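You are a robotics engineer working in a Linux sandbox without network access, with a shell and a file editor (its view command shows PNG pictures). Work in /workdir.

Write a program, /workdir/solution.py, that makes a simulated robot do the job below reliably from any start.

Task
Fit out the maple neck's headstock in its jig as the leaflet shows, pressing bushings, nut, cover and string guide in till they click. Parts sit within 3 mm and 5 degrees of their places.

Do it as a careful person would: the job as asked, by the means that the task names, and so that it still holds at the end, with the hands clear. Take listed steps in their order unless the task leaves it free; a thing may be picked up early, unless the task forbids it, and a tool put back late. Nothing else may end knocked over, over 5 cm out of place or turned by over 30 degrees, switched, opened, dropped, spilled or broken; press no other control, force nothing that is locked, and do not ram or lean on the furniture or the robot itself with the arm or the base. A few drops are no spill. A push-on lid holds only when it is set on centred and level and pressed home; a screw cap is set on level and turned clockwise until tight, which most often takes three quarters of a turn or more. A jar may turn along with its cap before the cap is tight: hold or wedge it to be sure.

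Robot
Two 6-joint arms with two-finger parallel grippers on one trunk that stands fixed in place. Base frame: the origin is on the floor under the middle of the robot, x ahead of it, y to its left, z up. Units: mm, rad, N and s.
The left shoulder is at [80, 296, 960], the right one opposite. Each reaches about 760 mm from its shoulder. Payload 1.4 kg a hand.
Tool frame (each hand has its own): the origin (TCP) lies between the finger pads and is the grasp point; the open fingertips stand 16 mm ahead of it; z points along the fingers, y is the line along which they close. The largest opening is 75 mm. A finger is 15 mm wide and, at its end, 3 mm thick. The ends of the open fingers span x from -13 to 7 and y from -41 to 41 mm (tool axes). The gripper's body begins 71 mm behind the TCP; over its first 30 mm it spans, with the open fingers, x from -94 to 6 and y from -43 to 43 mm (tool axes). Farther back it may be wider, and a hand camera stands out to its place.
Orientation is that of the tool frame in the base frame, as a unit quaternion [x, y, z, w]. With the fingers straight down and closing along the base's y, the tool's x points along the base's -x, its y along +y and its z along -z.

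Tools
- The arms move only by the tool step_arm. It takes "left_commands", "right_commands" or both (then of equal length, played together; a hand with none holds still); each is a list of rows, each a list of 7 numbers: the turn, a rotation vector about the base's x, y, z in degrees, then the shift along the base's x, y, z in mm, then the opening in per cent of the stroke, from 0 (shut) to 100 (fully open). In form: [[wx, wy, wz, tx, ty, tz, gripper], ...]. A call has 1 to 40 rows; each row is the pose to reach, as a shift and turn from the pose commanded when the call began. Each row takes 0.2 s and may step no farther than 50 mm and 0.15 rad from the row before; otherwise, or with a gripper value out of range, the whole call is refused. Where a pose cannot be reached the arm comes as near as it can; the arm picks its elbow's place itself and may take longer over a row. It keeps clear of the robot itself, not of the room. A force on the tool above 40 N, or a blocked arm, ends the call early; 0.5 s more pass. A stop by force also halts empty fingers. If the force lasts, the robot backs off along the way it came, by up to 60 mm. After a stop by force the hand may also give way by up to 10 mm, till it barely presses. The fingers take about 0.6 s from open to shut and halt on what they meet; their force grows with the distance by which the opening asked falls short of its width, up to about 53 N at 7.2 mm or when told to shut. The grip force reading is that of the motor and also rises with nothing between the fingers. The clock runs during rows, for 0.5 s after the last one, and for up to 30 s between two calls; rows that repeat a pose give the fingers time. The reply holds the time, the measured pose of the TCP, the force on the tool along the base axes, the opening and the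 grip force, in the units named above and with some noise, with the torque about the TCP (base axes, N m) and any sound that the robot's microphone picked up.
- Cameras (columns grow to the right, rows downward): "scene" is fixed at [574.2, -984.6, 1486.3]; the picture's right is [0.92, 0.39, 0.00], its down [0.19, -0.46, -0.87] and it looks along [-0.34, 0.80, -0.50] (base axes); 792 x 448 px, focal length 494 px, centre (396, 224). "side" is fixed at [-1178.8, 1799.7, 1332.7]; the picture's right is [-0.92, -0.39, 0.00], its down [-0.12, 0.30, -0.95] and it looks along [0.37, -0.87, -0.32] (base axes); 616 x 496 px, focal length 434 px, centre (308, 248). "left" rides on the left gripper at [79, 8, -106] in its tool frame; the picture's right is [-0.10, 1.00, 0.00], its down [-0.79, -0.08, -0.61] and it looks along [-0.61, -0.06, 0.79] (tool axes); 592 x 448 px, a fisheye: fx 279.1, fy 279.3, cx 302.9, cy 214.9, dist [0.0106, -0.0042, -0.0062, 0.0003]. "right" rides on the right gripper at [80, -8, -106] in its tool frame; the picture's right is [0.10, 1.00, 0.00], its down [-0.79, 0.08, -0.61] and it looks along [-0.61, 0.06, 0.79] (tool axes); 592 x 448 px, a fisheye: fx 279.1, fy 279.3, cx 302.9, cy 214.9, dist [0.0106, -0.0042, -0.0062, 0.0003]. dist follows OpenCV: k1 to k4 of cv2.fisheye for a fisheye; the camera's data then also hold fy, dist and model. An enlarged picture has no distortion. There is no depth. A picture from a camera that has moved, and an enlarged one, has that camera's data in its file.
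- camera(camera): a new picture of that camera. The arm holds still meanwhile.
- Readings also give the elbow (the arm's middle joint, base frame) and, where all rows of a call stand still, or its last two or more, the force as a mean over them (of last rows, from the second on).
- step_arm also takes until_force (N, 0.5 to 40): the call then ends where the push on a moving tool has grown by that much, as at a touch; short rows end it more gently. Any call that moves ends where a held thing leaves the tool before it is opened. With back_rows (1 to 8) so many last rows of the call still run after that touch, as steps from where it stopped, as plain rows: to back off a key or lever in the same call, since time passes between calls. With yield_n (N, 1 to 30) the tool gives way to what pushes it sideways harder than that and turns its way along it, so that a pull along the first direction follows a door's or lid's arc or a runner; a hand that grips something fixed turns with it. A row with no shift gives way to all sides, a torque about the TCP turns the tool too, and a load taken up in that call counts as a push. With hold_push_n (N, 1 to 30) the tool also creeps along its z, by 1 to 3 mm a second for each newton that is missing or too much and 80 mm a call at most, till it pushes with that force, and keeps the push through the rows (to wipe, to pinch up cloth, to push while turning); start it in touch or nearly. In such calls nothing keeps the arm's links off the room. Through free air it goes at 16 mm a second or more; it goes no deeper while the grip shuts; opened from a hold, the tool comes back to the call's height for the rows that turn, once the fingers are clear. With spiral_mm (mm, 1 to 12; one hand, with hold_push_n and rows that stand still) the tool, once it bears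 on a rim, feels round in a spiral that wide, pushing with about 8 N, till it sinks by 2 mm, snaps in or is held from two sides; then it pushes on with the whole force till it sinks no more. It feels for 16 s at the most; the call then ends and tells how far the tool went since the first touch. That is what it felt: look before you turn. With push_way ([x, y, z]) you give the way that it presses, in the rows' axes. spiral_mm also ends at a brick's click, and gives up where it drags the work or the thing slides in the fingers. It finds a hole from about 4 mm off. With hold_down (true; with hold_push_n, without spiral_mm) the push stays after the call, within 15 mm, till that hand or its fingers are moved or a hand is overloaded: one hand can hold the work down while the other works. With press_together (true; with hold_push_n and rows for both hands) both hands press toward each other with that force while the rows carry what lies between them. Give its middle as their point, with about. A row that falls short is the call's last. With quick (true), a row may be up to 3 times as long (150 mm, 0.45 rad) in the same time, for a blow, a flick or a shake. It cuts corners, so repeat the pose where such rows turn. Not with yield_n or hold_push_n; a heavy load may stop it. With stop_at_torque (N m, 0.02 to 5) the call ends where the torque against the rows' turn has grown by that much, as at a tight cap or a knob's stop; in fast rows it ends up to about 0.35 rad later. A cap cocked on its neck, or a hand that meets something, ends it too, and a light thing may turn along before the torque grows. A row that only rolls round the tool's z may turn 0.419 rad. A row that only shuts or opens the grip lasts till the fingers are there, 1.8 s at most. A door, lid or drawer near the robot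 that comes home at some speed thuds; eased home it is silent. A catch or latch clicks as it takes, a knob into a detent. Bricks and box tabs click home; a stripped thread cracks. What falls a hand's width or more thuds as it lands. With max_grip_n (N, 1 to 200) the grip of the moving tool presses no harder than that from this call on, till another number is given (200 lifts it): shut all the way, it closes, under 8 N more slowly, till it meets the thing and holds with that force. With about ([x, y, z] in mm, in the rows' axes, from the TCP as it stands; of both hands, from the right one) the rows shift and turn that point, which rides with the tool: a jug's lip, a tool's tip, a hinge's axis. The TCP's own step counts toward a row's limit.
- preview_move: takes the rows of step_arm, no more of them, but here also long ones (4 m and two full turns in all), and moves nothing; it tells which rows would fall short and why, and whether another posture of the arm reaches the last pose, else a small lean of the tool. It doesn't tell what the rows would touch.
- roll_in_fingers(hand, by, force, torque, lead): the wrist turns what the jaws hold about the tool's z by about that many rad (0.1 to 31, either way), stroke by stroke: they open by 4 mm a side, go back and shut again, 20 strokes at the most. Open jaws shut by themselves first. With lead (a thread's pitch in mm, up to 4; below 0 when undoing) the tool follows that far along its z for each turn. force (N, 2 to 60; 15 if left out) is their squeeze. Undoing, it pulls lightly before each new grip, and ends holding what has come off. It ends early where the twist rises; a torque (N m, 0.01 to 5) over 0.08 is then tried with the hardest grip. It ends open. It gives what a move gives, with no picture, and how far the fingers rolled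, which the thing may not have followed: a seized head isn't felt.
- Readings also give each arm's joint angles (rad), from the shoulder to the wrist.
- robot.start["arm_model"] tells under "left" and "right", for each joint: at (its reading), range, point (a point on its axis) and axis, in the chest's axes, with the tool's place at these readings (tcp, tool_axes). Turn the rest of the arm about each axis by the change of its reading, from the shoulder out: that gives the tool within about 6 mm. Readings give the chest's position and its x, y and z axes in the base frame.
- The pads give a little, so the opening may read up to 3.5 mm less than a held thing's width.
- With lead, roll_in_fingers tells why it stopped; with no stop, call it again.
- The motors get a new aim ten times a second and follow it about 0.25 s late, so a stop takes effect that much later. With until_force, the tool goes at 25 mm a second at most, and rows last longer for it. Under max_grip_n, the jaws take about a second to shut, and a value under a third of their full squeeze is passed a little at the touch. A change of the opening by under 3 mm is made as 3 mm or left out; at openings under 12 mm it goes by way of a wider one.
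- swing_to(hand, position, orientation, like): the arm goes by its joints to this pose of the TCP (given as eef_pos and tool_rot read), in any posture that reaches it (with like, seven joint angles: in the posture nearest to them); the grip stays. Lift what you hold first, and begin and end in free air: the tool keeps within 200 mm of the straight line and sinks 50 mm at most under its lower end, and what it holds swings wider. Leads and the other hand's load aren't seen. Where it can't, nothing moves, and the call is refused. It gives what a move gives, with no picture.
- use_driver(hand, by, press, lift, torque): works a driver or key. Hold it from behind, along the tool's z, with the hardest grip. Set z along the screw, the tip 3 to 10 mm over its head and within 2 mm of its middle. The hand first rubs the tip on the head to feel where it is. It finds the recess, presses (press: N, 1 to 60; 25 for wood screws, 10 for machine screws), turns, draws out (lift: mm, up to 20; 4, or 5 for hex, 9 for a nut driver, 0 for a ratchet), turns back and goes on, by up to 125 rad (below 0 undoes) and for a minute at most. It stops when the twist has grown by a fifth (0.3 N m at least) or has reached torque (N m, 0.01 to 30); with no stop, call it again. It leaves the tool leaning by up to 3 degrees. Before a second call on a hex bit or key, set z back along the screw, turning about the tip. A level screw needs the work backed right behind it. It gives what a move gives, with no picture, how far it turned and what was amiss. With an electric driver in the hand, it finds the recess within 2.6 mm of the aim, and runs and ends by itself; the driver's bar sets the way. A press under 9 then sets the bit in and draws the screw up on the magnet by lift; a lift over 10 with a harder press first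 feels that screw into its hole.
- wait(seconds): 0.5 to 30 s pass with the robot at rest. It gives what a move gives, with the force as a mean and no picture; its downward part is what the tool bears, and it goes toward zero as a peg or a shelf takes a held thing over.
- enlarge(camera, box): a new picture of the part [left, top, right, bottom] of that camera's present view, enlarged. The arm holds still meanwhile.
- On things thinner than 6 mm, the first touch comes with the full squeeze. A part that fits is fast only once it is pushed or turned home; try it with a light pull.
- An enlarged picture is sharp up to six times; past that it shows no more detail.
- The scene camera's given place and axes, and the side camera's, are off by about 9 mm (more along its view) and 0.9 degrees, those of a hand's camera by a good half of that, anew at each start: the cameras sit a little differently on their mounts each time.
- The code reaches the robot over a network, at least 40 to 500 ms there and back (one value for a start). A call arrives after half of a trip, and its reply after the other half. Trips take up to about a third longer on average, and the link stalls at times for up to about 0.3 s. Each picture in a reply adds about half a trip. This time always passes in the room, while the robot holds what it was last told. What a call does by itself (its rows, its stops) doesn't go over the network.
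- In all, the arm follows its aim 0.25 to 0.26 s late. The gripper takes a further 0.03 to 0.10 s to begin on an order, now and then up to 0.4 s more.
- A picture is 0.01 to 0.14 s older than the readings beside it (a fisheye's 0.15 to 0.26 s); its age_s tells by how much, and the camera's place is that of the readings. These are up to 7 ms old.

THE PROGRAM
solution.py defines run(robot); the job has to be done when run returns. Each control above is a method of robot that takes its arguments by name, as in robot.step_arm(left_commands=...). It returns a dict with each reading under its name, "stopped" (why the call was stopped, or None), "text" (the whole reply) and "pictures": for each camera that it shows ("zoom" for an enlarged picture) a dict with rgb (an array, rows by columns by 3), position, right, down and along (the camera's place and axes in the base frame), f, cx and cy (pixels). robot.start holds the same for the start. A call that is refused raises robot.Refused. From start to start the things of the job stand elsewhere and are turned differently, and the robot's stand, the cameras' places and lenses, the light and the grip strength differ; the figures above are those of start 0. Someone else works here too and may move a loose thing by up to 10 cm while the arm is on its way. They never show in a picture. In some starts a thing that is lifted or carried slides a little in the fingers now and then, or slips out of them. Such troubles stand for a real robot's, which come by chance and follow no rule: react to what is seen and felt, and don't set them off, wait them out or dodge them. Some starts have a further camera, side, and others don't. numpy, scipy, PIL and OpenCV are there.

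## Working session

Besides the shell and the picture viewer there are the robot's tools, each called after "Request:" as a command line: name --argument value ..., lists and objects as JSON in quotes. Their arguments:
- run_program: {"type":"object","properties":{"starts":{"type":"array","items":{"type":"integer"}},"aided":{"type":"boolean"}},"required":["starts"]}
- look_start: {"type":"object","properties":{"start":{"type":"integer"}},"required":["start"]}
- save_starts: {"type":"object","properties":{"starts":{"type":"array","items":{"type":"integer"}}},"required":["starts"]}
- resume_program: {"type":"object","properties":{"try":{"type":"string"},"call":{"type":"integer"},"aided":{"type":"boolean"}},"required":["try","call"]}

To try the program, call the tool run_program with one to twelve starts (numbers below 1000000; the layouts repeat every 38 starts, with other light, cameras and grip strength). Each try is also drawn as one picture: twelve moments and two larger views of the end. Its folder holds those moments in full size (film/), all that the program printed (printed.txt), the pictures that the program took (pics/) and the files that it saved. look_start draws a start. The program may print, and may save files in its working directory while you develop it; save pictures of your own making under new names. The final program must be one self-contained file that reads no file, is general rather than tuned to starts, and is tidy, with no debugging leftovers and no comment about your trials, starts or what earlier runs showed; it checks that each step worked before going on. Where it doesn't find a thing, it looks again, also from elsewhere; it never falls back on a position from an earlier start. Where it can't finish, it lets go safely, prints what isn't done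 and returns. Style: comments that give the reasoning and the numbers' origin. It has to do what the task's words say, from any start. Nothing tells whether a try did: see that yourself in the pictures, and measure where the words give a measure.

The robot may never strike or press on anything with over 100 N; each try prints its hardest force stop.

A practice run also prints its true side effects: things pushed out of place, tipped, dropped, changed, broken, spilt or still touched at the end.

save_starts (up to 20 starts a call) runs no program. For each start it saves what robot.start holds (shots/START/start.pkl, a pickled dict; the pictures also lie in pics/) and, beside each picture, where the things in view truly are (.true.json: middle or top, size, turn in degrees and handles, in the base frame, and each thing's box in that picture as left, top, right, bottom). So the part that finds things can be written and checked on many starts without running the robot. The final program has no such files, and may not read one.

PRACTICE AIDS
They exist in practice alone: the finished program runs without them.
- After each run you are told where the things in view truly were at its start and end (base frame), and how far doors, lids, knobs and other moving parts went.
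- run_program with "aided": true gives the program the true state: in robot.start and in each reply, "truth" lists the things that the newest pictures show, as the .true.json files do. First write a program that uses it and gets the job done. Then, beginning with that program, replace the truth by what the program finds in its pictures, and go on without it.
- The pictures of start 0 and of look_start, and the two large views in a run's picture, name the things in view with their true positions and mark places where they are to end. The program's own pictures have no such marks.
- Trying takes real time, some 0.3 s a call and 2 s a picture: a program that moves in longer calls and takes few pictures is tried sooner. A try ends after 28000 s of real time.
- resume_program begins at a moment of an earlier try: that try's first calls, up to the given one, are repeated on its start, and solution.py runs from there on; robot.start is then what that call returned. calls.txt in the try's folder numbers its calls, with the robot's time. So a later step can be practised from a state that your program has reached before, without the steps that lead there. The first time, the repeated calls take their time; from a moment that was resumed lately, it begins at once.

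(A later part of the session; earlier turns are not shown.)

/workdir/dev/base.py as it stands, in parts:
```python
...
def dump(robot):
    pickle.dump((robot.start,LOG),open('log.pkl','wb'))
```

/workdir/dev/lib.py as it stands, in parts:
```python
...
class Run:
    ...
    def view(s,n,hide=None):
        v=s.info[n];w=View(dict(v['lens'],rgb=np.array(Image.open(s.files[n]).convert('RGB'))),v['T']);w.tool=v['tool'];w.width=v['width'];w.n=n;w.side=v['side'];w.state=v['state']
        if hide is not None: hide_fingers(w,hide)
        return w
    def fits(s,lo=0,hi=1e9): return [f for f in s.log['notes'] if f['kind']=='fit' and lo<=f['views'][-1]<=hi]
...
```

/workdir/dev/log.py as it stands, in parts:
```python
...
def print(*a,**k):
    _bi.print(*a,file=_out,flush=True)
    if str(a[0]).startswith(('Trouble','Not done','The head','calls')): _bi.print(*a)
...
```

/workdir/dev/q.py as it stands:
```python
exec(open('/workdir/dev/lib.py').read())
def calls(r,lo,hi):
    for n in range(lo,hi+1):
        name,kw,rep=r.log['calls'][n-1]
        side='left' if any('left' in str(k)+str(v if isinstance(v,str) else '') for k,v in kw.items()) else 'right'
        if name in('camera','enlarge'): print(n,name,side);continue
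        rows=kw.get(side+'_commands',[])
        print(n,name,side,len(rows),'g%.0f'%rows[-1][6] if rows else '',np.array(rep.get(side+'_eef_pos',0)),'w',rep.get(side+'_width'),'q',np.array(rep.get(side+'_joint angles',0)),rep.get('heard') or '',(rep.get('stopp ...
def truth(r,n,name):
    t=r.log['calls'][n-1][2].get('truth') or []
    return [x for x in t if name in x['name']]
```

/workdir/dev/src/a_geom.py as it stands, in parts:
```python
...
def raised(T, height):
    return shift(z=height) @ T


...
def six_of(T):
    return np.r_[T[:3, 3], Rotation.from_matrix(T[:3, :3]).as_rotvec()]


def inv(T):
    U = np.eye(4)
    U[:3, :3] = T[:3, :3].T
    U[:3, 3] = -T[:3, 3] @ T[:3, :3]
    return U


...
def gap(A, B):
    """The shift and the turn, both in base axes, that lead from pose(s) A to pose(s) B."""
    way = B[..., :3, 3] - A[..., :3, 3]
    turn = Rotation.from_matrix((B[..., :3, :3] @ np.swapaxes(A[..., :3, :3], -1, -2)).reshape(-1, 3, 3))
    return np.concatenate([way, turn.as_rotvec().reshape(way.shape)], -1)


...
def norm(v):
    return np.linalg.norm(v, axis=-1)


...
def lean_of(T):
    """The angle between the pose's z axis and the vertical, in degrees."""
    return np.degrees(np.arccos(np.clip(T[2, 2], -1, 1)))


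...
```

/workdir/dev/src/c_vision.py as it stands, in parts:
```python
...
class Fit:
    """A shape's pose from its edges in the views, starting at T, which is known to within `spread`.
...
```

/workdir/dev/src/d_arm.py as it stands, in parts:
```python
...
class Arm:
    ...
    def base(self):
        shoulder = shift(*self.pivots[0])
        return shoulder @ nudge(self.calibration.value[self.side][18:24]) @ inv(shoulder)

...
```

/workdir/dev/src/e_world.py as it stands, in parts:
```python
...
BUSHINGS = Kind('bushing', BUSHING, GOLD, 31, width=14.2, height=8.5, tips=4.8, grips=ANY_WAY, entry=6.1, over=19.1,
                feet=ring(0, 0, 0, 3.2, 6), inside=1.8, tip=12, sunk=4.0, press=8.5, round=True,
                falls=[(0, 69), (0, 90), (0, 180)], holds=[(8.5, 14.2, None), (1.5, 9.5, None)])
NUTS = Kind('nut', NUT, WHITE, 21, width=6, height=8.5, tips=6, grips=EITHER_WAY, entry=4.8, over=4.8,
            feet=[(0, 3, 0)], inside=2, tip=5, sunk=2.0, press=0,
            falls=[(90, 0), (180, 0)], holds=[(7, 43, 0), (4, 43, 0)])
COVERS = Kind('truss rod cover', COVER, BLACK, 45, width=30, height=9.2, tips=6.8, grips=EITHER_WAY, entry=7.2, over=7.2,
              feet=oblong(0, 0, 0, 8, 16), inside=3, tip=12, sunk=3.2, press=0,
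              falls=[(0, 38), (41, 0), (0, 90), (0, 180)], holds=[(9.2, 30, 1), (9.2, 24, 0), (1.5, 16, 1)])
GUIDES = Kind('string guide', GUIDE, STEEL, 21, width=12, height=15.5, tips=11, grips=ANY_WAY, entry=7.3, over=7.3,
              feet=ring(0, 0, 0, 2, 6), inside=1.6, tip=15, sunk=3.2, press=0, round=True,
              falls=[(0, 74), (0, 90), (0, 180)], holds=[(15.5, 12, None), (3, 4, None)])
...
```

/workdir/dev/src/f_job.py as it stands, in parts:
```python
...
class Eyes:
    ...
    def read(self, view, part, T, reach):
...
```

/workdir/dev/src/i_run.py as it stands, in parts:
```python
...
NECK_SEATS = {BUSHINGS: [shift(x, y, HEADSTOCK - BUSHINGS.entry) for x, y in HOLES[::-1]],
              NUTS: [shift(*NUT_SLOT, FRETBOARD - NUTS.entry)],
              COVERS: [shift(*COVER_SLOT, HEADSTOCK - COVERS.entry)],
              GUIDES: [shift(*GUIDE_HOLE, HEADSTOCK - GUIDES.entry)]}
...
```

View /workdir/v/a.png

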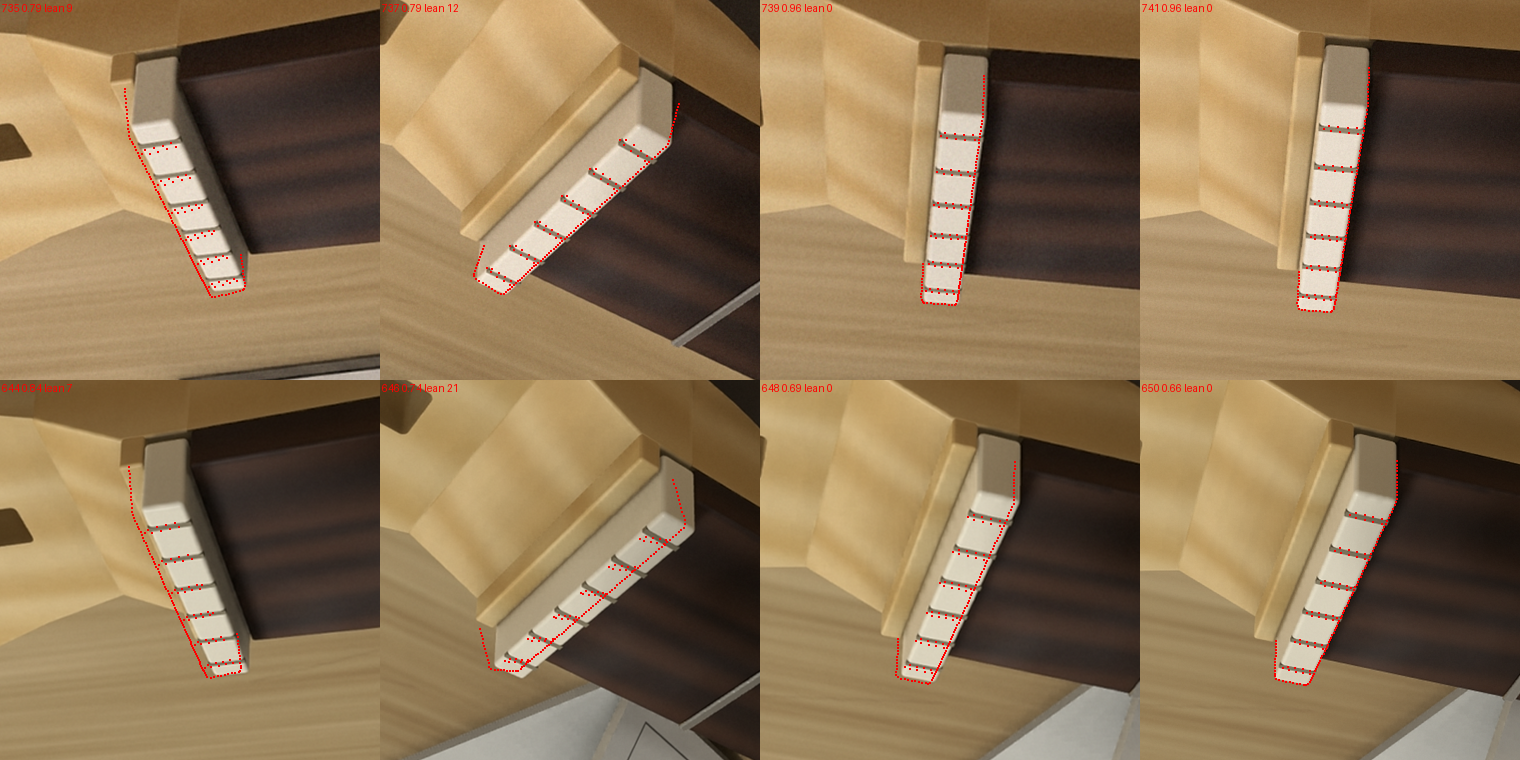

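```bash
cd /workdir && cat dev/log.py | head -80; cat > /tmp/a.py <<'E'
exec(open('/workdir/dev/q.py').read())
KS={'NUT':NUTS,'COVER':COVERS,'GUIDE':GUIDES,'BUSHING':BUSHINGS}
r=Run('runs/053_start155')
f=[f for f in r.fits() if f['shape']=='NUT'][-3]
print({k:(v if not hasattr(v,'shape') else v.shape) for k,v in f.items()})
n=f['views'][-1]
print([(g['shape'],round(g['support'],2)) for g in r.fits(n,n)])
print([ (t['name'],t.get('middle')) for t in r.log['calls'][n-1][2].get('truth',[])][:6])
E
python3 /tmp/a.py
```

```text
# ======================= development only
import pickle as _pk, time as _time
import builtins as _bi,sys as _sys
_out=open('dev.txt','w')
def print(*a,**k):
    _bi.print(*a,file=_out,flush=True)
    if str(a[0]).startswith(('Trouble','Not done','The head','calls')): _bi.print(*a)
_LOG={'calls':[],'views':[],'notes':[]}
class _Rec:
    def __init__(s,r): s._r=r;s.start=r.start;s.Refused=r.Refused;s.n=0
    def __getattr__(s,name):
        def f(**kw):
            s.n+=1;_LOG['n']=s.n
            if s.n>2200: raise SystemExit('dev call limit')
            try: r=getattr(s._r,name)(**kw)
            except Exception as e:
                _LOG['calls'].append((name,kw,{'error':str(e)}));raise
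            _LOG['calls'].append((name,kw,{k:(v if k!='pictures' else {c:{a:b for a,b in p.items() if a!='rgb'} for c,p in v.items()}) for k,v in r.items()}))
            if name=='step_arm' and _LOG.get('talk',1):
                t=[l for l in r['text'].split('\n') if not l.startswith(('time_s','left_','right_','chest ','left joints','right joints','left joint','right joint','stops so far'))]
                if t: print('   #%d'%s.n,' | '.join(t)[:400])
            return r
        return f
_look=Arm.look
def _look2(self,*a,**k):
    v=_look(self,*a,**k);v.n=_LOG['n']
    _LOG['views'].append(dict(n=v.n,side=self.side,T=v.T,tool=v.tool,width=v.width,state=v.state,lens={a:b for a,b in v.lens.items() if a!='rgb'}))
    return v
Arm.look=_look2
_Fit=Fit.__init__
def _Fit2(self,shape,views,T,*a,**k):
    _Fit(self,shape,views,T,*a,**k)
    name=[n for n,s in globals().items() if s is shape]
    _LOG['notes'].append(dict(kind='fit',shape=name[0] if name else '?',views=[getattr(v,'n',0) for v in views],T0=T,T=self.T,support=self.support,count=self.count,a=a,k=k))
Fit.__init__=_Fit2
_run_arms=run_arms
def run_arms(plans,**k):
    before={a:(a.q.copy(),a.q_aim.copy()) for a in plans}
    try: return _run_arms(plans,**k)
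    finally:
        import sys
        for a in plans: _LOG['notes'].append(dict(kind='run',n=_LOG['n'],side=a.side,who=[sys._getframe(i).f_code.co_name for i in (1,2,3)],q0=before[a][0],aim0=before[a][1],aims=np.array(plans[a]),q=a.q.copy(),tool=a.tool(),J=a.forward(a.q)[1],k=k))
np.set_printoptions(precision=2,suppress=True,linewidth=200)
def s6(T): s=six_of(T);return np.r_[s[:3],np.degrees(s[3:])]
class _P(_pk.Pickler):
    def persistent_id(s,o):
        if isinstance(o,_Rec): return 'robot'
        if isinstance(o,(type,Shape)) or type(o).__name__ in ('function','Kind'):
            for n,g in globals().items():
                if g is o: return n
def checkpoint(obj,name):
    with open('ck_%s.pkl'%name,'wb') as f: _P(f).dump(obj)
    print('== checkpoint',name,'call',_LOG['n'])
def restore(robot,path):
    class U(_pk.Unpickler):
        def persistent_load(s,n): return robot if n=='robot' else globals()[n]
    return U(open(path,'rb')).load()
_run=run
def run(robot):
    t0=_time.time();rec=_Rec(robot)
    try: _run(rec)
    finally:
        _LOG['start']={k:(v if k!='pictures' else {c:{a:b for a,b in p.items() if a!='rgb'} for c,p in v.items()}) for k,v in robot.start.items()}
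        _pk.dump(_LOG,open('log.pkl','wb'));print('calls',rec.n,'pics',len(_LOG['views']),'real %.0f s cpu %.0f s'%(_time.time()-t0,_time.process_time()))
{'kind': 'fit', 'shape': 'NUT', 'views': [871], 'T0': (4, 4), 'T': (4, 4), 'support': (), 'count': 251, 'a': ((2, 2, 0.1, 0.003, 0.003, 0.1), 1.0, np.float64(750.5263540427477)), 'k': {'frame': array([[   1.  ,    0.  ,    0.  ,  612.3 ],
       [   0.  ,    1.  ,    0.  , -135.62],
       [   0.  ,    0.  ,    1.  ,  793.91],
       [   0.  ,    0.  ,    0.  ,    1.  ]])}}
[('NECK', np.float64(0.99)), ('NUT', np.float64(0.96)), ('NUT', np.float64(0.96))]
[('fretted maple neck', None), ('gold machine head', None), ('gold machine head', None), ('gold machine head', None), ('gold machine head', None), ('gold machine head', None)]
```

```bash
cd /workdir && cat > dev/standev.py <<'E'
exec(open('/workdir/dev/q.py').read())
KS={'NUT':NUTS,'COVER':COVERS,'GUIDE':GUIDES,'BUSHING':BUSHINGS}
rows=[]
for d in sorted(glob.glob('runs/05[13]_*')):
    r=Run(d);byv={}
    for f in r.fits(): byv.setdefault(f['views'][-1],[]).append(f)
    for n,fs in byv.items():
        if len(fs)==3 and fs[0]['shape']=='NECK' and fs[1]['shape'] in KS and fs[2]['shape']==fs[1]['shape'] and fs[0]['a'][0][0]==2:
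            kind=KS[fs[1]['shape']];base=fs[0]['T0'];old=fs[2]
            seat=min((base@s for s in NECK_SEATS[kind]),key=lambda s:norm((s-old['T'])[:3,3]))
            v=r.view(n,1.5);v.T=base@inv(fs[0]['T'])@v.T
            T=raised(seat,2)
            fit=Fit(kind.shape,[v],T,(1,1,0.7,0.02,0.02,0.001 if kind.round else 0.05),2.0,seat[2,3]+kind.entry+0.7)
            off=gap(seat,old['T']);oldok=old['support']>0.6 and norm(off[:2])<2.3 and lean_of(old['T'])<10
            o=six_of(inv(seat)@fit.T)
            rows.append((d[5:],n,fs[1]['shape'],oldok,old['support'],norm(off[:2]),lean_of(old['T']),fit.support,fit.count,norm(o[:2]),o[2],lean_of(fit.T)))
pickle.dump(rows,open('/tmp/rows.pkl','wb'))
for k in KS:
    R=[x for x in rows if x[2]==k];ok=[x for x in R if x[3]]
    A=np.array([x[7:] for x in ok]);print(k,len(R),len(ok),'new: support',np.percentile(A[:,0],[0,5,50]),'xy',np.percentile(A[:,2],[50,95,100]),'z',np.percentile(A[:,3],[0,5,50,95,100]),'lean',np.percentile(A[:,4],[50,95,100]))
    for x in R:
        if not x[3]: print('  ',x[0],x[1],'old %.2f xy %.1f lean %.0f | new %.2f %d xy %.1f z %.1f lean %.0f'%x[4:])
E
python3 dev/standev.py
```

```text
NUT 59 43 new: support [0.84 0.87 0.93] xy [0.67 0.93 0.95] z [1.02 1.13 1.35 1.64 1.81] lean [0.51 0.73 0.83]
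   053_start153 575 old 0.83 xy 1.8 lean 12 | new 0.89 157 xy 0.7 z 1.3 lean 0
   053_start154 735 old 0.79 xy 2.4 lean 9 | new 0.92 156 xy 0.8 z 1.2 lean 0
   053_start154 737 old 0.79 xy 1.8 lean 12 | new 0.92 158 xy 0.8 z 1.3 lean 0
   053_start154 743 old 0.79 xy 2.4 lean 9 | new 0.92 157 xy 0.9 z 1.3 lean 1
   053_start154 745 old 0.78 xy 1.8 lean 12 | new 0.92 158 xy 0.7 z 1.2 lean 0
   053_start154 774 old 0.80 xy 1.7 lean 11 | new 0.92 158 xy 0.6 z 1.3 lean 0
   053_start155 869 old 0.80 xy 2.0 lean 11 | new 0.93 158 xy 0.9 z 1.3 lean 0
   053_start158 644 old 0.84 xy 2.8 lean 7 | new 0.88 157 xy 1.0 z 1.1 lean 0
   053_start158 646 old 0.74 xy 5.8 lean 21 | new 0.92 158 xy 0.9 z 1.1 lean 0
   053_start158 679 old 0.81 xy 2.6 lean 8 | new 0.87 157 xy 0.9 z 1.1 lean 0
   053_start158 681 old 0.71 xy 6.1 lean 22 | new 0.92 158 xy 0.8 z 1.2 lean 0
   053_start158 709 old 0.82 xy 2.8 lean 7 | new 0.87 157 xy 1.0 z 1.1 lean 0
   053_start158 711 old 0.68 xy 5.8 lean 20 | new 0.92 157 xy 0.9 z 1.2 lean 0
   053_start158 717 old 0.83 xy 2.9 lean 8 | new 0.90 157 xy 1.0 z 1.1 lean 0
   053_start159 655 old 0.80 xy 1.6 lean 11 | new 0.90 158 xy 0.6 z 1.4 lean 1
   053_start160 574 old 0.60 xy 0.3 lean 0 | new 0.84 158 xy 0.3 z 1.5 lean 1
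COVER 32 32 new: support [0.8  0.83 0.99] xy [0.77 1.5  1.85] z [0.66 0.77 1.22 1.8  1.89] lean [0.75 4.38 6.41]
GUIDE 50 37 new: support [0.34 0.68 0.87] xy [1.02 1.79 1.9 ] z [1.09 1.15 1.61 2.04 2.66] lean [0.32 0.87 1.15]
   051_start79 867 old 0.04 xy 7.2 lean 0 | new 0.02 193 xy 0.2 z 1.9 lean 0
   051_start79 869 old 0.00 xy 5.5 lean 0 | new 0.08 193 xy 1.0 z 2.5 lean 0
   051_start79 871 old 0.09 xy 6.3 lean 10 | new 0.10 193 xy 1.2 z 2.2 lean 0
   051_start83 841 old 0.83 xy 4.5 lean 0 | new 0.11 180 xy 0.4 z 1.8 lean 0
   051_start83 843 old 0.79 xy 7.8 lean 0 | new 0.02 181 xy 0.8 z 2.2 lean 0
   051_start83 845 old 0.85 xy 3.0 lean 0 | new 0.84 180 xy 3.0 z 1.6 lean 1
   051_start83 911 old 0.29 xy 3.4 lean 0 | new 0.24 182 xy 0.4 z 1.8 lean 0
   051_start83 913 old 0.25 xy 7.1 lean 0 | new 0.13 180 xy 0.2 z 1.9 lean 0
   051_start83 915 old 0.24 xy 8.6 lean 0 | new 0.11 181 xy 0.7 z 2.3 lean 0
   053_start152 882 old 0.22 xy 9.2 lean 7 | new 0.19 196 xy 0.8 z 2.5 lean 1
   053_start152 884 old 0.07 xy 2.0 lean 0 | new 0.15 194 xy 1.1 z 1.2 lean 0
   053_start152 886 old 0.17 xy 7.3 lean 0 | new 0.10 195 xy 0.5 z 2.3 lean 0
   053_start152 1411 old 0.89 xy 2.7 lean 0 | new 0.27 195 xy 0.4 z 1.9 lean 0
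BUSHING 224 215 new: support [0.75 0.77 0.84] xy [0.6  0.92 1.08] z [1.09 1.21 1.55 1.98 2.11] lean [0.49 1.93 2.44]
   053_start155 294 old 0.95 xy 5.7 lean 0 | new 0.30 153 xy 0.3 z 2.0 lean 1
   053_start155 296 old 1.00 xy 5.3 lean 0 | new 0.35 153 xy 0.4 z 1.9 lean 0
   053_start155 298 old 0.98 xy 5.4 lean 0 | new 0.24 153 xy 0.2 z 2.0 lean 1
   053_start156 283 old 0.99 xy 3.9 lean 0 | new 0.28 154 xy 0.5 z 1.9 lean 1
   053_start156 285 old 1.00 xy 3.2 lean 0 | new 0.90 152 xy 2.1 z 3.3 lean 1
   053_start156 287 old 0.96 xy 3.4 lean 0 | new 0.91 152 xy 2.8 z 2.8 lean 3
   053_start156 420 old 0.95 xy 3.5 lean 0 | new 0.95 152 xy 2.8 z 3.0 lean 3
   053_start156 422 old 0.99 xy 3.2 lean 0 | new 0.93 151 xy 2.5 z 3.1 lean 2
   053_start156 424 old 0.95 xy 3.4 lean 0 | new 0.91 152 xy 2.9 z 2.8 lean 3
```

```bash
cd /workdir && sed -i 's/T=raised(seat,2)$/T=raised(seat,1.5)/; s/(1,1,0.7,0.02,0.02,0.001 if kind.round else 0.05),2.0,seat\[2,3\]+kind.entry+0.7/(0.7,0.7,0.3,0.015,0.015,0.001 if kind.round else 0.03),1.5,seat[2,3]+kind.entry+2.2/' dev/standev.py && python3 dev/standev.py | grep -v "start15[348]"
```

```text
NUT 59 43 new: support [0.85 0.88 0.93] xy [0.65 0.95 1.02] z [1.14 1.19 1.33 1.43 1.47] lean [0.48 0.61 0.69]
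   053_start155 869 old 0.80 xy 2.0 lean 11 | new 0.92 153 xy 0.8 z 1.3 lean 0
   053_start159 655 old 0.80 xy 1.6 lean 11 | new 0.91 153 xy 0.5 z 1.3 lean 1
   053_start160 574 old 0.60 xy 0.3 lean 0 | new 0.85 153 xy 0.3 z 1.4 lean 0
COVER 32 32 new: support [0.48 0.94 1.  ] xy [0.67 1.46 1.88] z [1.15 1.26 1.34 1.41 1.43] lean [0.24 0.48 0.68]
GUIDE 50 37 new: support [0.3  0.33 0.86] xy [0.95 1.52 1.8 ] z [1.19 1.22 1.4  1.52 1.8 ] lean [0.22 0.77 1.05]
   051_start79 867 old 0.04 xy 7.2 lean 0 | new 0.01 193 xy 0.1 z 1.5 lean 0
   051_start79 869 old 0.00 xy 5.5 lean 0 | new 0.03 192 xy 0.5 z 1.6 lean 0
   051_start79 871 old 0.09 xy 6.3 lean 10 | new 0.09 193 xy 1.4 z 1.7 lean 1
   051_start83 841 old 0.83 xy 4.5 lean 0 | new 0.08 167 xy 0.3 z 1.5 lean 0
   051_start83 843 old 0.79 xy 7.8 lean 0 | new 0.01 167 xy 0.5 z 1.4 lean 0
   051_start83 845 old 0.85 xy 3.0 lean 0 | new 0.23 181 xy 0.2 z 1.6 lean 0
   051_start83 911 old 0.29 xy 3.4 lean 0 | new 0.26 167 xy 0.1 z 1.5 lean 0
   051_start83 913 old 0.25 xy 7.1 lean 0 | new 0.12 172 xy 0.0 z 1.5 lean 0
   051_start83 915 old 0.24 xy 8.6 lean 0 | new 0.10 180 xy 0.6 z 1.5 lean 0
   053_start152 882 old 0.22 xy 9.2 lean 7 | new 0.15 196 xy 1.2 z 1.8 lean 1
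   053_start152 884 old 0.07 xy 2.0 lean 0 | new 0.14 176 xy 1.2 z 1.2 lean 0
   053_start152 886 old 0.17 xy 7.3 lean 0 | new 0.08 194 xy 1.1 z 1.8 lean 0
   053_start152 1411 old 0.89 xy 2.7 lean 0 | new 0.26 195 xy 0.6 z 1.6 lean 0
BUSHING 224 215 new: support [0.76 0.77 0.84] xy [0.48 0.72 0.84] z [1.19 1.25 1.36 1.47 1.49] lean [0.26 1.21 1.8 ]
   053_start155 294 old 0.95 xy 5.7 lean 0 | new 0.37 124 xy 0.6 z 1.6 lean 0
   053_start155 296 old 1.00 xy 5.3 lean 0 | new 0.45 121 xy 0.4 z 1.6 lean 0
   053_start155 298 old 0.98 xy 5.4 lean 0 | new 0.30 120 xy 0.2 z 1.6 lean 0
   053_start156 283 old 0.99 xy 3.9 lean 0 | new 0.33 121 xy 0.3 z 1.4 lean 0
   053_start156 285 old 1.00 xy 3.2 lean 0 | new 0.32 119 xy 0.2 z 1.5 lean 0
   053_start156 287 old 0.96 xy 3.4 lean 0 | new 0.35 121 xy 0.7 z 1.4 lean 0
   053_start156 420 old 0.95 xy 3.5 lean 0 | new 0.35 122 xy 0.1 z 1.5 lean 0
   053_start156 422 old 0.99 xy 3.2 lean 0 | new 0.27 122 xy 0.3 z 1.4 lean 0
   053_start156 424 old 0.95 xy 3.4 lean 0 | new 0.31 121 xy 0.4 z 1.5 lean 0
```

```bash
cd /workdir && cat > /tmp/a.py <<'E'
exec(open('/workdir/dev/q.py').read())
for d,lo,hi in (('runs/053_start155',282,294),('runs/053_start156',271,283)):
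  r=Run(d)
  who={x['n']:x for x in r.log['notes'] if x['kind']=='run'}
  for n in range(lo,hi+1):
    rep=r.log['calls'][n-1][2]
    t=[x for x in rep.get('truth') or [] if 'bushing' in x['name']]
    key=[k for k in t[0] if k not in('name',)] if t else None
    pos=[np.array(x.get('pos',x.get('top',x.get('centre',x.get('position',0))))) for x in t]
    print(n,r.log['calls'][n-1][0],who[n]['who'] if n in who else '',who[n]['tool'][:3,3] if n in who else '',rep.get('right_contact_force'),len(t),[p for p in pos if p[1]<0][:3] if t and pos[0].ndim else key)
E
python3 /tmp/a.py
```

```text
282 step_arm ['run', 'land', 'enter'] [ 624.7  -209.02  816.37] [-7.8, -1.6, 0.1] 6 [array([ 640., -214.,  803.])]
283 step_arm ['run', 'land', 'enter'] [ 628.16 -208.67  819.85] [-7.7, -2.0, 1.0] 6 [array([ 644., -213.,  807.])]
284 step_arm ['run', 'push', 'enter'] [ 627.53 -208.37  814.72] [-2.7, -1.1, 2.5] 6 [array([ 643., -213.,  802.])]
285 step_arm ['run', 'push', 'enter'] [ 628.22 -210.1   814.53] [-4.3, 1.0, 2.8] 6 [array([ 644., -214.,  802.])]
286 step_arm ['run', 'push', 'enter'] [ 631.23 -214.28  806.7 ] [-8.0, 0.8, 0.2] 6 [array([ 645., -216.,  793.])]
287 step_arm ['run', 'push', 'enter'] [ 630.33 -213.6   808.26] [-3.7, -1.2, -1.6] 6 [array([ 644., -216.,  795.])]
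288 step_arm ['run', 'push', 'thread'] [ 631.74 -213.54  799.63] [0.2, 0.5, 5.0] 6 [array([ 645., -216.,  786.])]
289 step_arm ['run', 'push', 'thread'] [ 631.77 -213.35  798.32] [1.2, 0.1, 8.8] 6 [array([ 645., -216.,  786.])]
290 step_arm ['run', 'ease', 'let_go'] [ 632.81 -210.62  804.42] [7.2, -0.3, 4.0] 6 [array([ 646., -216.,  790.])]
291 step_arm ['run', 'grip', 'let_go'] [ 632.73 -211.76  804.54] [1.0, -0.2, -0.9] 6 [array([ 646., -215.,  790.])]
292 step_arm ['run', 'move', 'let_go'] [ 634.16 -212.26  836.71] [0.0, -0.2, -1.7] 6 [array([ 646., -215.,  790.])]
293 step_arm ['run', 'travel', 'go'] [ 620.68 -204.63  846.57] [3.4, 0.3, 0.6] 6 [array([ 646., -215.,  790.])]
294 enlarge   None 6 [array([ 646., -215.,  790.])]
271 enlarge   None 6 [array([ 596., -166.,  818.])]
272 step_arm ['run', 'land', 'enter'] [ 585.58 -178.91  819.24] [7.8, 1.4, -1.4] 6 [array([ 592., -164.,  806.])]
273 step_arm ['run', 'push', 'enter'] [ 583.18 -179.05  814.1 ] [-1.6, -0.9, 4.6] 6 [array([ 591., -164.,  802.])]
274 step_arm ['run', 'push', 'enter'] [ 587.82 -180.98  814.17] [-7.7, -0.6, 2.7] 6 [array([ 595., -165.,  802.])]
275 step_arm ['run', 'push', 'enter'] [ 591.61 -182.71  804.16] [-8.2, -1.6, 0.8] 6 [array([ 596., -166.,  790.])]
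276 step_arm ['run', 'push', 'enter'] [ 590.64 -182.14  803.43] [9.2, 1.9, 0.8] 6 [array([ 595., -166.,  790.])]
277 step_arm ['run', 'push', 'thread'] [ 590.95 -182.19  800.17] [3.7, 2.2, 0.2] 6 [array([ 595., -166.,  787.])]
278 step_arm ['run', 'push', 'thread'] [ 590.99 -182.04  800.49] [1.1, 0.2, 4.2] 6 [array([ 595., -166.,  787.])]
279 step_arm ['run', 'ease', 'let_go'] [ 591.4  -181.18  803.04] [-11.1, -2.1, -0.5] 6 [array([ 596., -166.,  790.])]
280 step_arm ['run', 'grip', 'let_go'] [ 591.67 -180.79  803.69] [-0.1, 0.0, -0.2] 6 [array([ 596., -165.,  789.])]
281 step_arm ['run', 'move', 'let_go'] [ 594.46 -180.37  838.24] [1.1, 0.6, -1.9] 6 [array([ 596., -165.,  789.])]
282 step_arm ['run', 'travel', 'go'] [ 585.04 -174.94  846.34] [3.7, 1.6, 1.5] 6 [array([ 596., -165.,  789.])]
283 enlarge   None 6 [array([ 596., -165.,  789.])]
```

```bash
cd /workdir && cat > /tmp/a.py <<'E'
exec(open('/workdir/dev/q.py').read())
for d,n in (('runs/053_start155',290),('runs/053_start156',279)):
  r=Run(d)
  for k in (n,n+1): print(k,np.array(r.log['calls'][k-1][1]['right_commands']).round(3).tolist())
E
python3 /tmp/a.py; sed -n 286,294p runs/053_start155/calls.txt | cut -c1-150; head -3 runs/053_start155/calls.txt | cut -c1-150
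```

```text
290 [[0.431, -3.073, -0.05, 12.528, 2.651, 19.953, 0.0], [0.876, -6.144, -0.098, 24.246, 5.244, 40.634, 0.0]]
291 [[0.0, 0.0, 0.0, 0.0, 0.0, 0.0, 32.267]]
279 [[0.094, -1.32, 0.237, 5.526, 1.63, 6.902, 0.0], [0.187, -2.641, 0.468, 10.932, 3.25, 13.943, 0.0]]
280 [[0.0, 0.0, 0.0, 0.0, 0.0, 0.0, 32.267]]
286 569.9 s step_arm
287 571.4 s step_arm
288 573.3 s step_arm
289 574.9 s step_arm
290 576.0 s step_arm
291 577.6 s step_arm
292 579.7 s step_arm
293 583.8 s step_arm
294 584.0 s enlarge
1 1.0 s swing_to
2 2.5 s swing_to
3 6.0 s step_arm
```

```bash
cd /workdir && cat > dev/x50.py <<'E'
import numpy as np
N,PART=%d,%f
def run(robot):
    y=robot.start['right_eef_pos'][1]
    full=np.array([0.876,-6.144,-0.098,24.246,5.244,40.634] if y<-200 else [0.187,-2.641,0.468,10.932,3.25,13.943])
    def show(name,r):
        t=[x for x in r['truth'] if 'bushing' in x['name']]
        p=[v for x in t for k,v in x.items() if isinstance(v,list) and len(v)==3 and 760<v[2]<830 and v[1]<0]
        print(name,r['right_eef_pos'],r['right_contact_force'],p)
    show('start',robot.start)
    show('ease',robot.step_arm(right_commands=[list(full*PART*(k+1)/N)+[0] for k in range(N)]))
    show('open',robot.step_arm(right_commands=[[0]*6+[32]]))
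    show('up',robot.step_arm(right_commands=[list(full*(1-PART)+[0,0,0,0,0,8*k])+[32] for k in range(1,6)]))
E
python3 -c "print(open('dev/x50.py').read()%(10,1.0))" > solution.py
```

```text
(no output)
```

Request:
resume_program --try "053_start155" --call 289 --aided true

```text
start 155: the program ran to its end; ended at 581 s after 3 calls; force stops 0; side effects: none; picture: runs/054_start155/film.png
truly, at the start (base frame, mm): fretted maple neck middle [415.0, 17.0, 753.0], turned -91.0 degrees; gold machine head middle [540.0, -34.0, 760.0], turned -6.0 degrees; gold machine head middle [502.0, -92.0, 760.0], turned -88.0 degrees; gold machine head middle [507.0, -156.0, 760.0], turned -99.0 degrees; gold machine head middle [531.0, -198.0, 760.0], turned -89.0 degrees; gold machine head middle [550.0, -254.0, 760.0], turned -53.0 degrees; gold machine head middle [515.0, -380.0, 760.0], turned 90.0 degrees; gold bushing middle [512.0, 362.0, 757.0], turned -92.0 degrees; gold bushing middle [523.0, 326.0, 757.0], turned -98.0 degrees; gold bushing middle [530.0, 295.0, 757.0], turned -95.0 degrees; gold bushing middle [525.0, 239.0, 757.0], turned -89.0 degrees; gold bushing middle [514.0, 202.0, 757.0], turned -96.0 degrees; gold bushing middle [533.0, 168.0, 757.0], turned -83.0 degrees; truss rod cover middle [525.0, 115.0, 753.0], turned -90.0 degrees; silver string guide middle [525.0, 73.0, 753.0], turned -90.0 degrees; white string nut middle [525.0, 37.0, 757.0], turned -90.0 degrees
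truly, at the end (base frame, mm): fretted maple neck middle [625.0, 2.0, 784.0], turned -90.0 degrees; gold machine head middle [591.0, -291.0, 777.0], turned 91.0 degrees; gold machine head middle [659.0, -253.0, 777.0], turned -90.0 degrees; gold machine head middle [659.0, -291.0, 777.0], turned -90.0 degrees; gold machine head middle [659.0, -215.0, 777.0], turned -90.0 degrees; gold machine head middle [591.0, -253.0, 777.0], turned 90.0 degrees; gold machine head middle [591.0, -215.0, 777.0], turned 90.0 degrees; gold bushing middle [512.0, 362.0, 757.0], turned -92.0 degrees; gold bushing middle [523.0, 326.0, 757.0], turned -98.0 degrees; gold bushing middle [646.0, -216.0, 784.0], turned -152.0 degrees; gold bushing middle [533.0, 168.0, 757.0], turned -83.0 degrees; truss rod cover middle [525.0, 115.0, 753.0], turned -90.0 degrees; silver string guide middle [525.0, 73.0, 753.0], turned -90.0 degrees; white string nut middle [525.0, 37.0, 757.0], turned -90.0 degrees; yellow lead middle [611.0, -496.0, 743.0]; blue lead middle [696.0, -496.0, 743.0]
start [642.1, -215.7, 804.7] [1.2, 1.5, 8.2] [[645.0, -216.0, 786.0]]
ease [642.8, -214.3, 807.5] [3.9, 0.4, 0.8] [[646.0, -216.0, 786.0]]
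open [642.7, -213.8, 807.5] [-0.1, 0.5, 0.8] [[646.0, -216.0, 784.0]]
up [638.3, -214.7, 829.0] [-3.3, -0.4, -3.7] [[646.0, -216.0, 784.0]]
```

Request:
resume_program --try "053_start156" --call 278 --aided true

```text
start 156: the program ran to its end; ended at 528 s after 3 calls; force stops 0; side effects: none; picture: runs/055_start156/film.png
truly, at the start (base frame, mm): fretted maple neck middle [380.0, 52.0, 753.0], turned -90.0 degrees; gold machine head middle [493.0, 11.0, 760.0], turned 142.0 degrees; gold machine head middle [469.0, -43.0, 760.0], turned -100.0 degrees; gold machine head middle [463.0, -97.0, 760.0], turned -88.0 degrees; gold machine head middle [312.0, -87.0, 760.0], turned 175.0 degrees; gold machine head middle [419.0, -328.0, 760.0], turned 145.0 degrees; gold machine head middle [474.0, -198.0, 760.0], turned 96.0 degrees; gold bushing middle [483.0, 404.0, 757.0], turned -85.0 degrees; gold bushing middle [476.0, 371.0, 757.0], turned -101.0 degrees; gold bushing middle [483.0, 320.0, 757.0], turned -92.0 degrees; gold bushing middle [475.0, 289.0, 757.0], turned -90.0 degrees; gold bushing middle [487.0, 255.0, 757.0], turned -93.0 degrees; gold bushing middle [475.0, 215.0, 757.0], turned -90.0 degrees; truss rod cover middle [475.0, 165.0, 753.0], turned -90.0 degrees; silver string guide middle [475.0, 123.0, 753.0], turned -90.0 degrees; white string nut middle [475.0, 87.0, 757.0], turned -90.0 degrees
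truly, at the end (base frame, mm): fretted maple neck middle [575.0, 52.0, 784.0], turned -90.0 degrees; gold machine head middle [541.0, -241.0, 777.0], turned 90.0 degrees; gold machine head middle [609.0, -203.0, 777.0], turned -90.0 degrees; gold machine head middle [609.0, -165.0, 777.0], turned -90.0 degrees; gold machine head middle [541.0, -203.0, 777.0], turned 90.0 degrees; gold machine head middle [609.0, -241.0, 777.0], turned -90.0 degrees; gold machine head middle [541.0, -165.0, 777.0], turned 90.0 degrees; gold bushing middle [596.0, -166.0, 784.0], turned -178.0 degrees; gold bushing middle [476.0, 371.0, 757.0], turned -101.0 degrees; gold bushing middle [483.0, 320.0, 757.0], turned -92.0 degrees; gold bushing middle [487.0, 255.0, 757.0], turned -93.0 degrees; gold bushing middle [475.0, 215.0, 757.0], turned -90.0 degrees; truss rod cover middle [475.0, 165.0, 753.0], turned -90.0 degrees; silver string guide middle [475.0, 123.0, 753.0], turned -90.0 degrees; white string nut middle [475.0, 87.0, 757.0], turned -90.0 degrees; yellow lead middle [561.0, -446.0, 743.0]
start [594.9, -165.4, 805.1] [0.6, 0.6, 3.5] [[595.0, -166.0, 787.0]]
ease [595.5, -164.4, 806.7] [1.9, 0.6, -0.2] [[596.0, -166.0, 788.0]]
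open [595.6, -164.7, 806.1] [4.7, 1.7, 0.9] [[596.0, -166.0, 784.0]]
up [595.2, -164.4, 837.7] [-4.0, -1.1, -2.9] [[596.0, -166.0, 784.0]]
```

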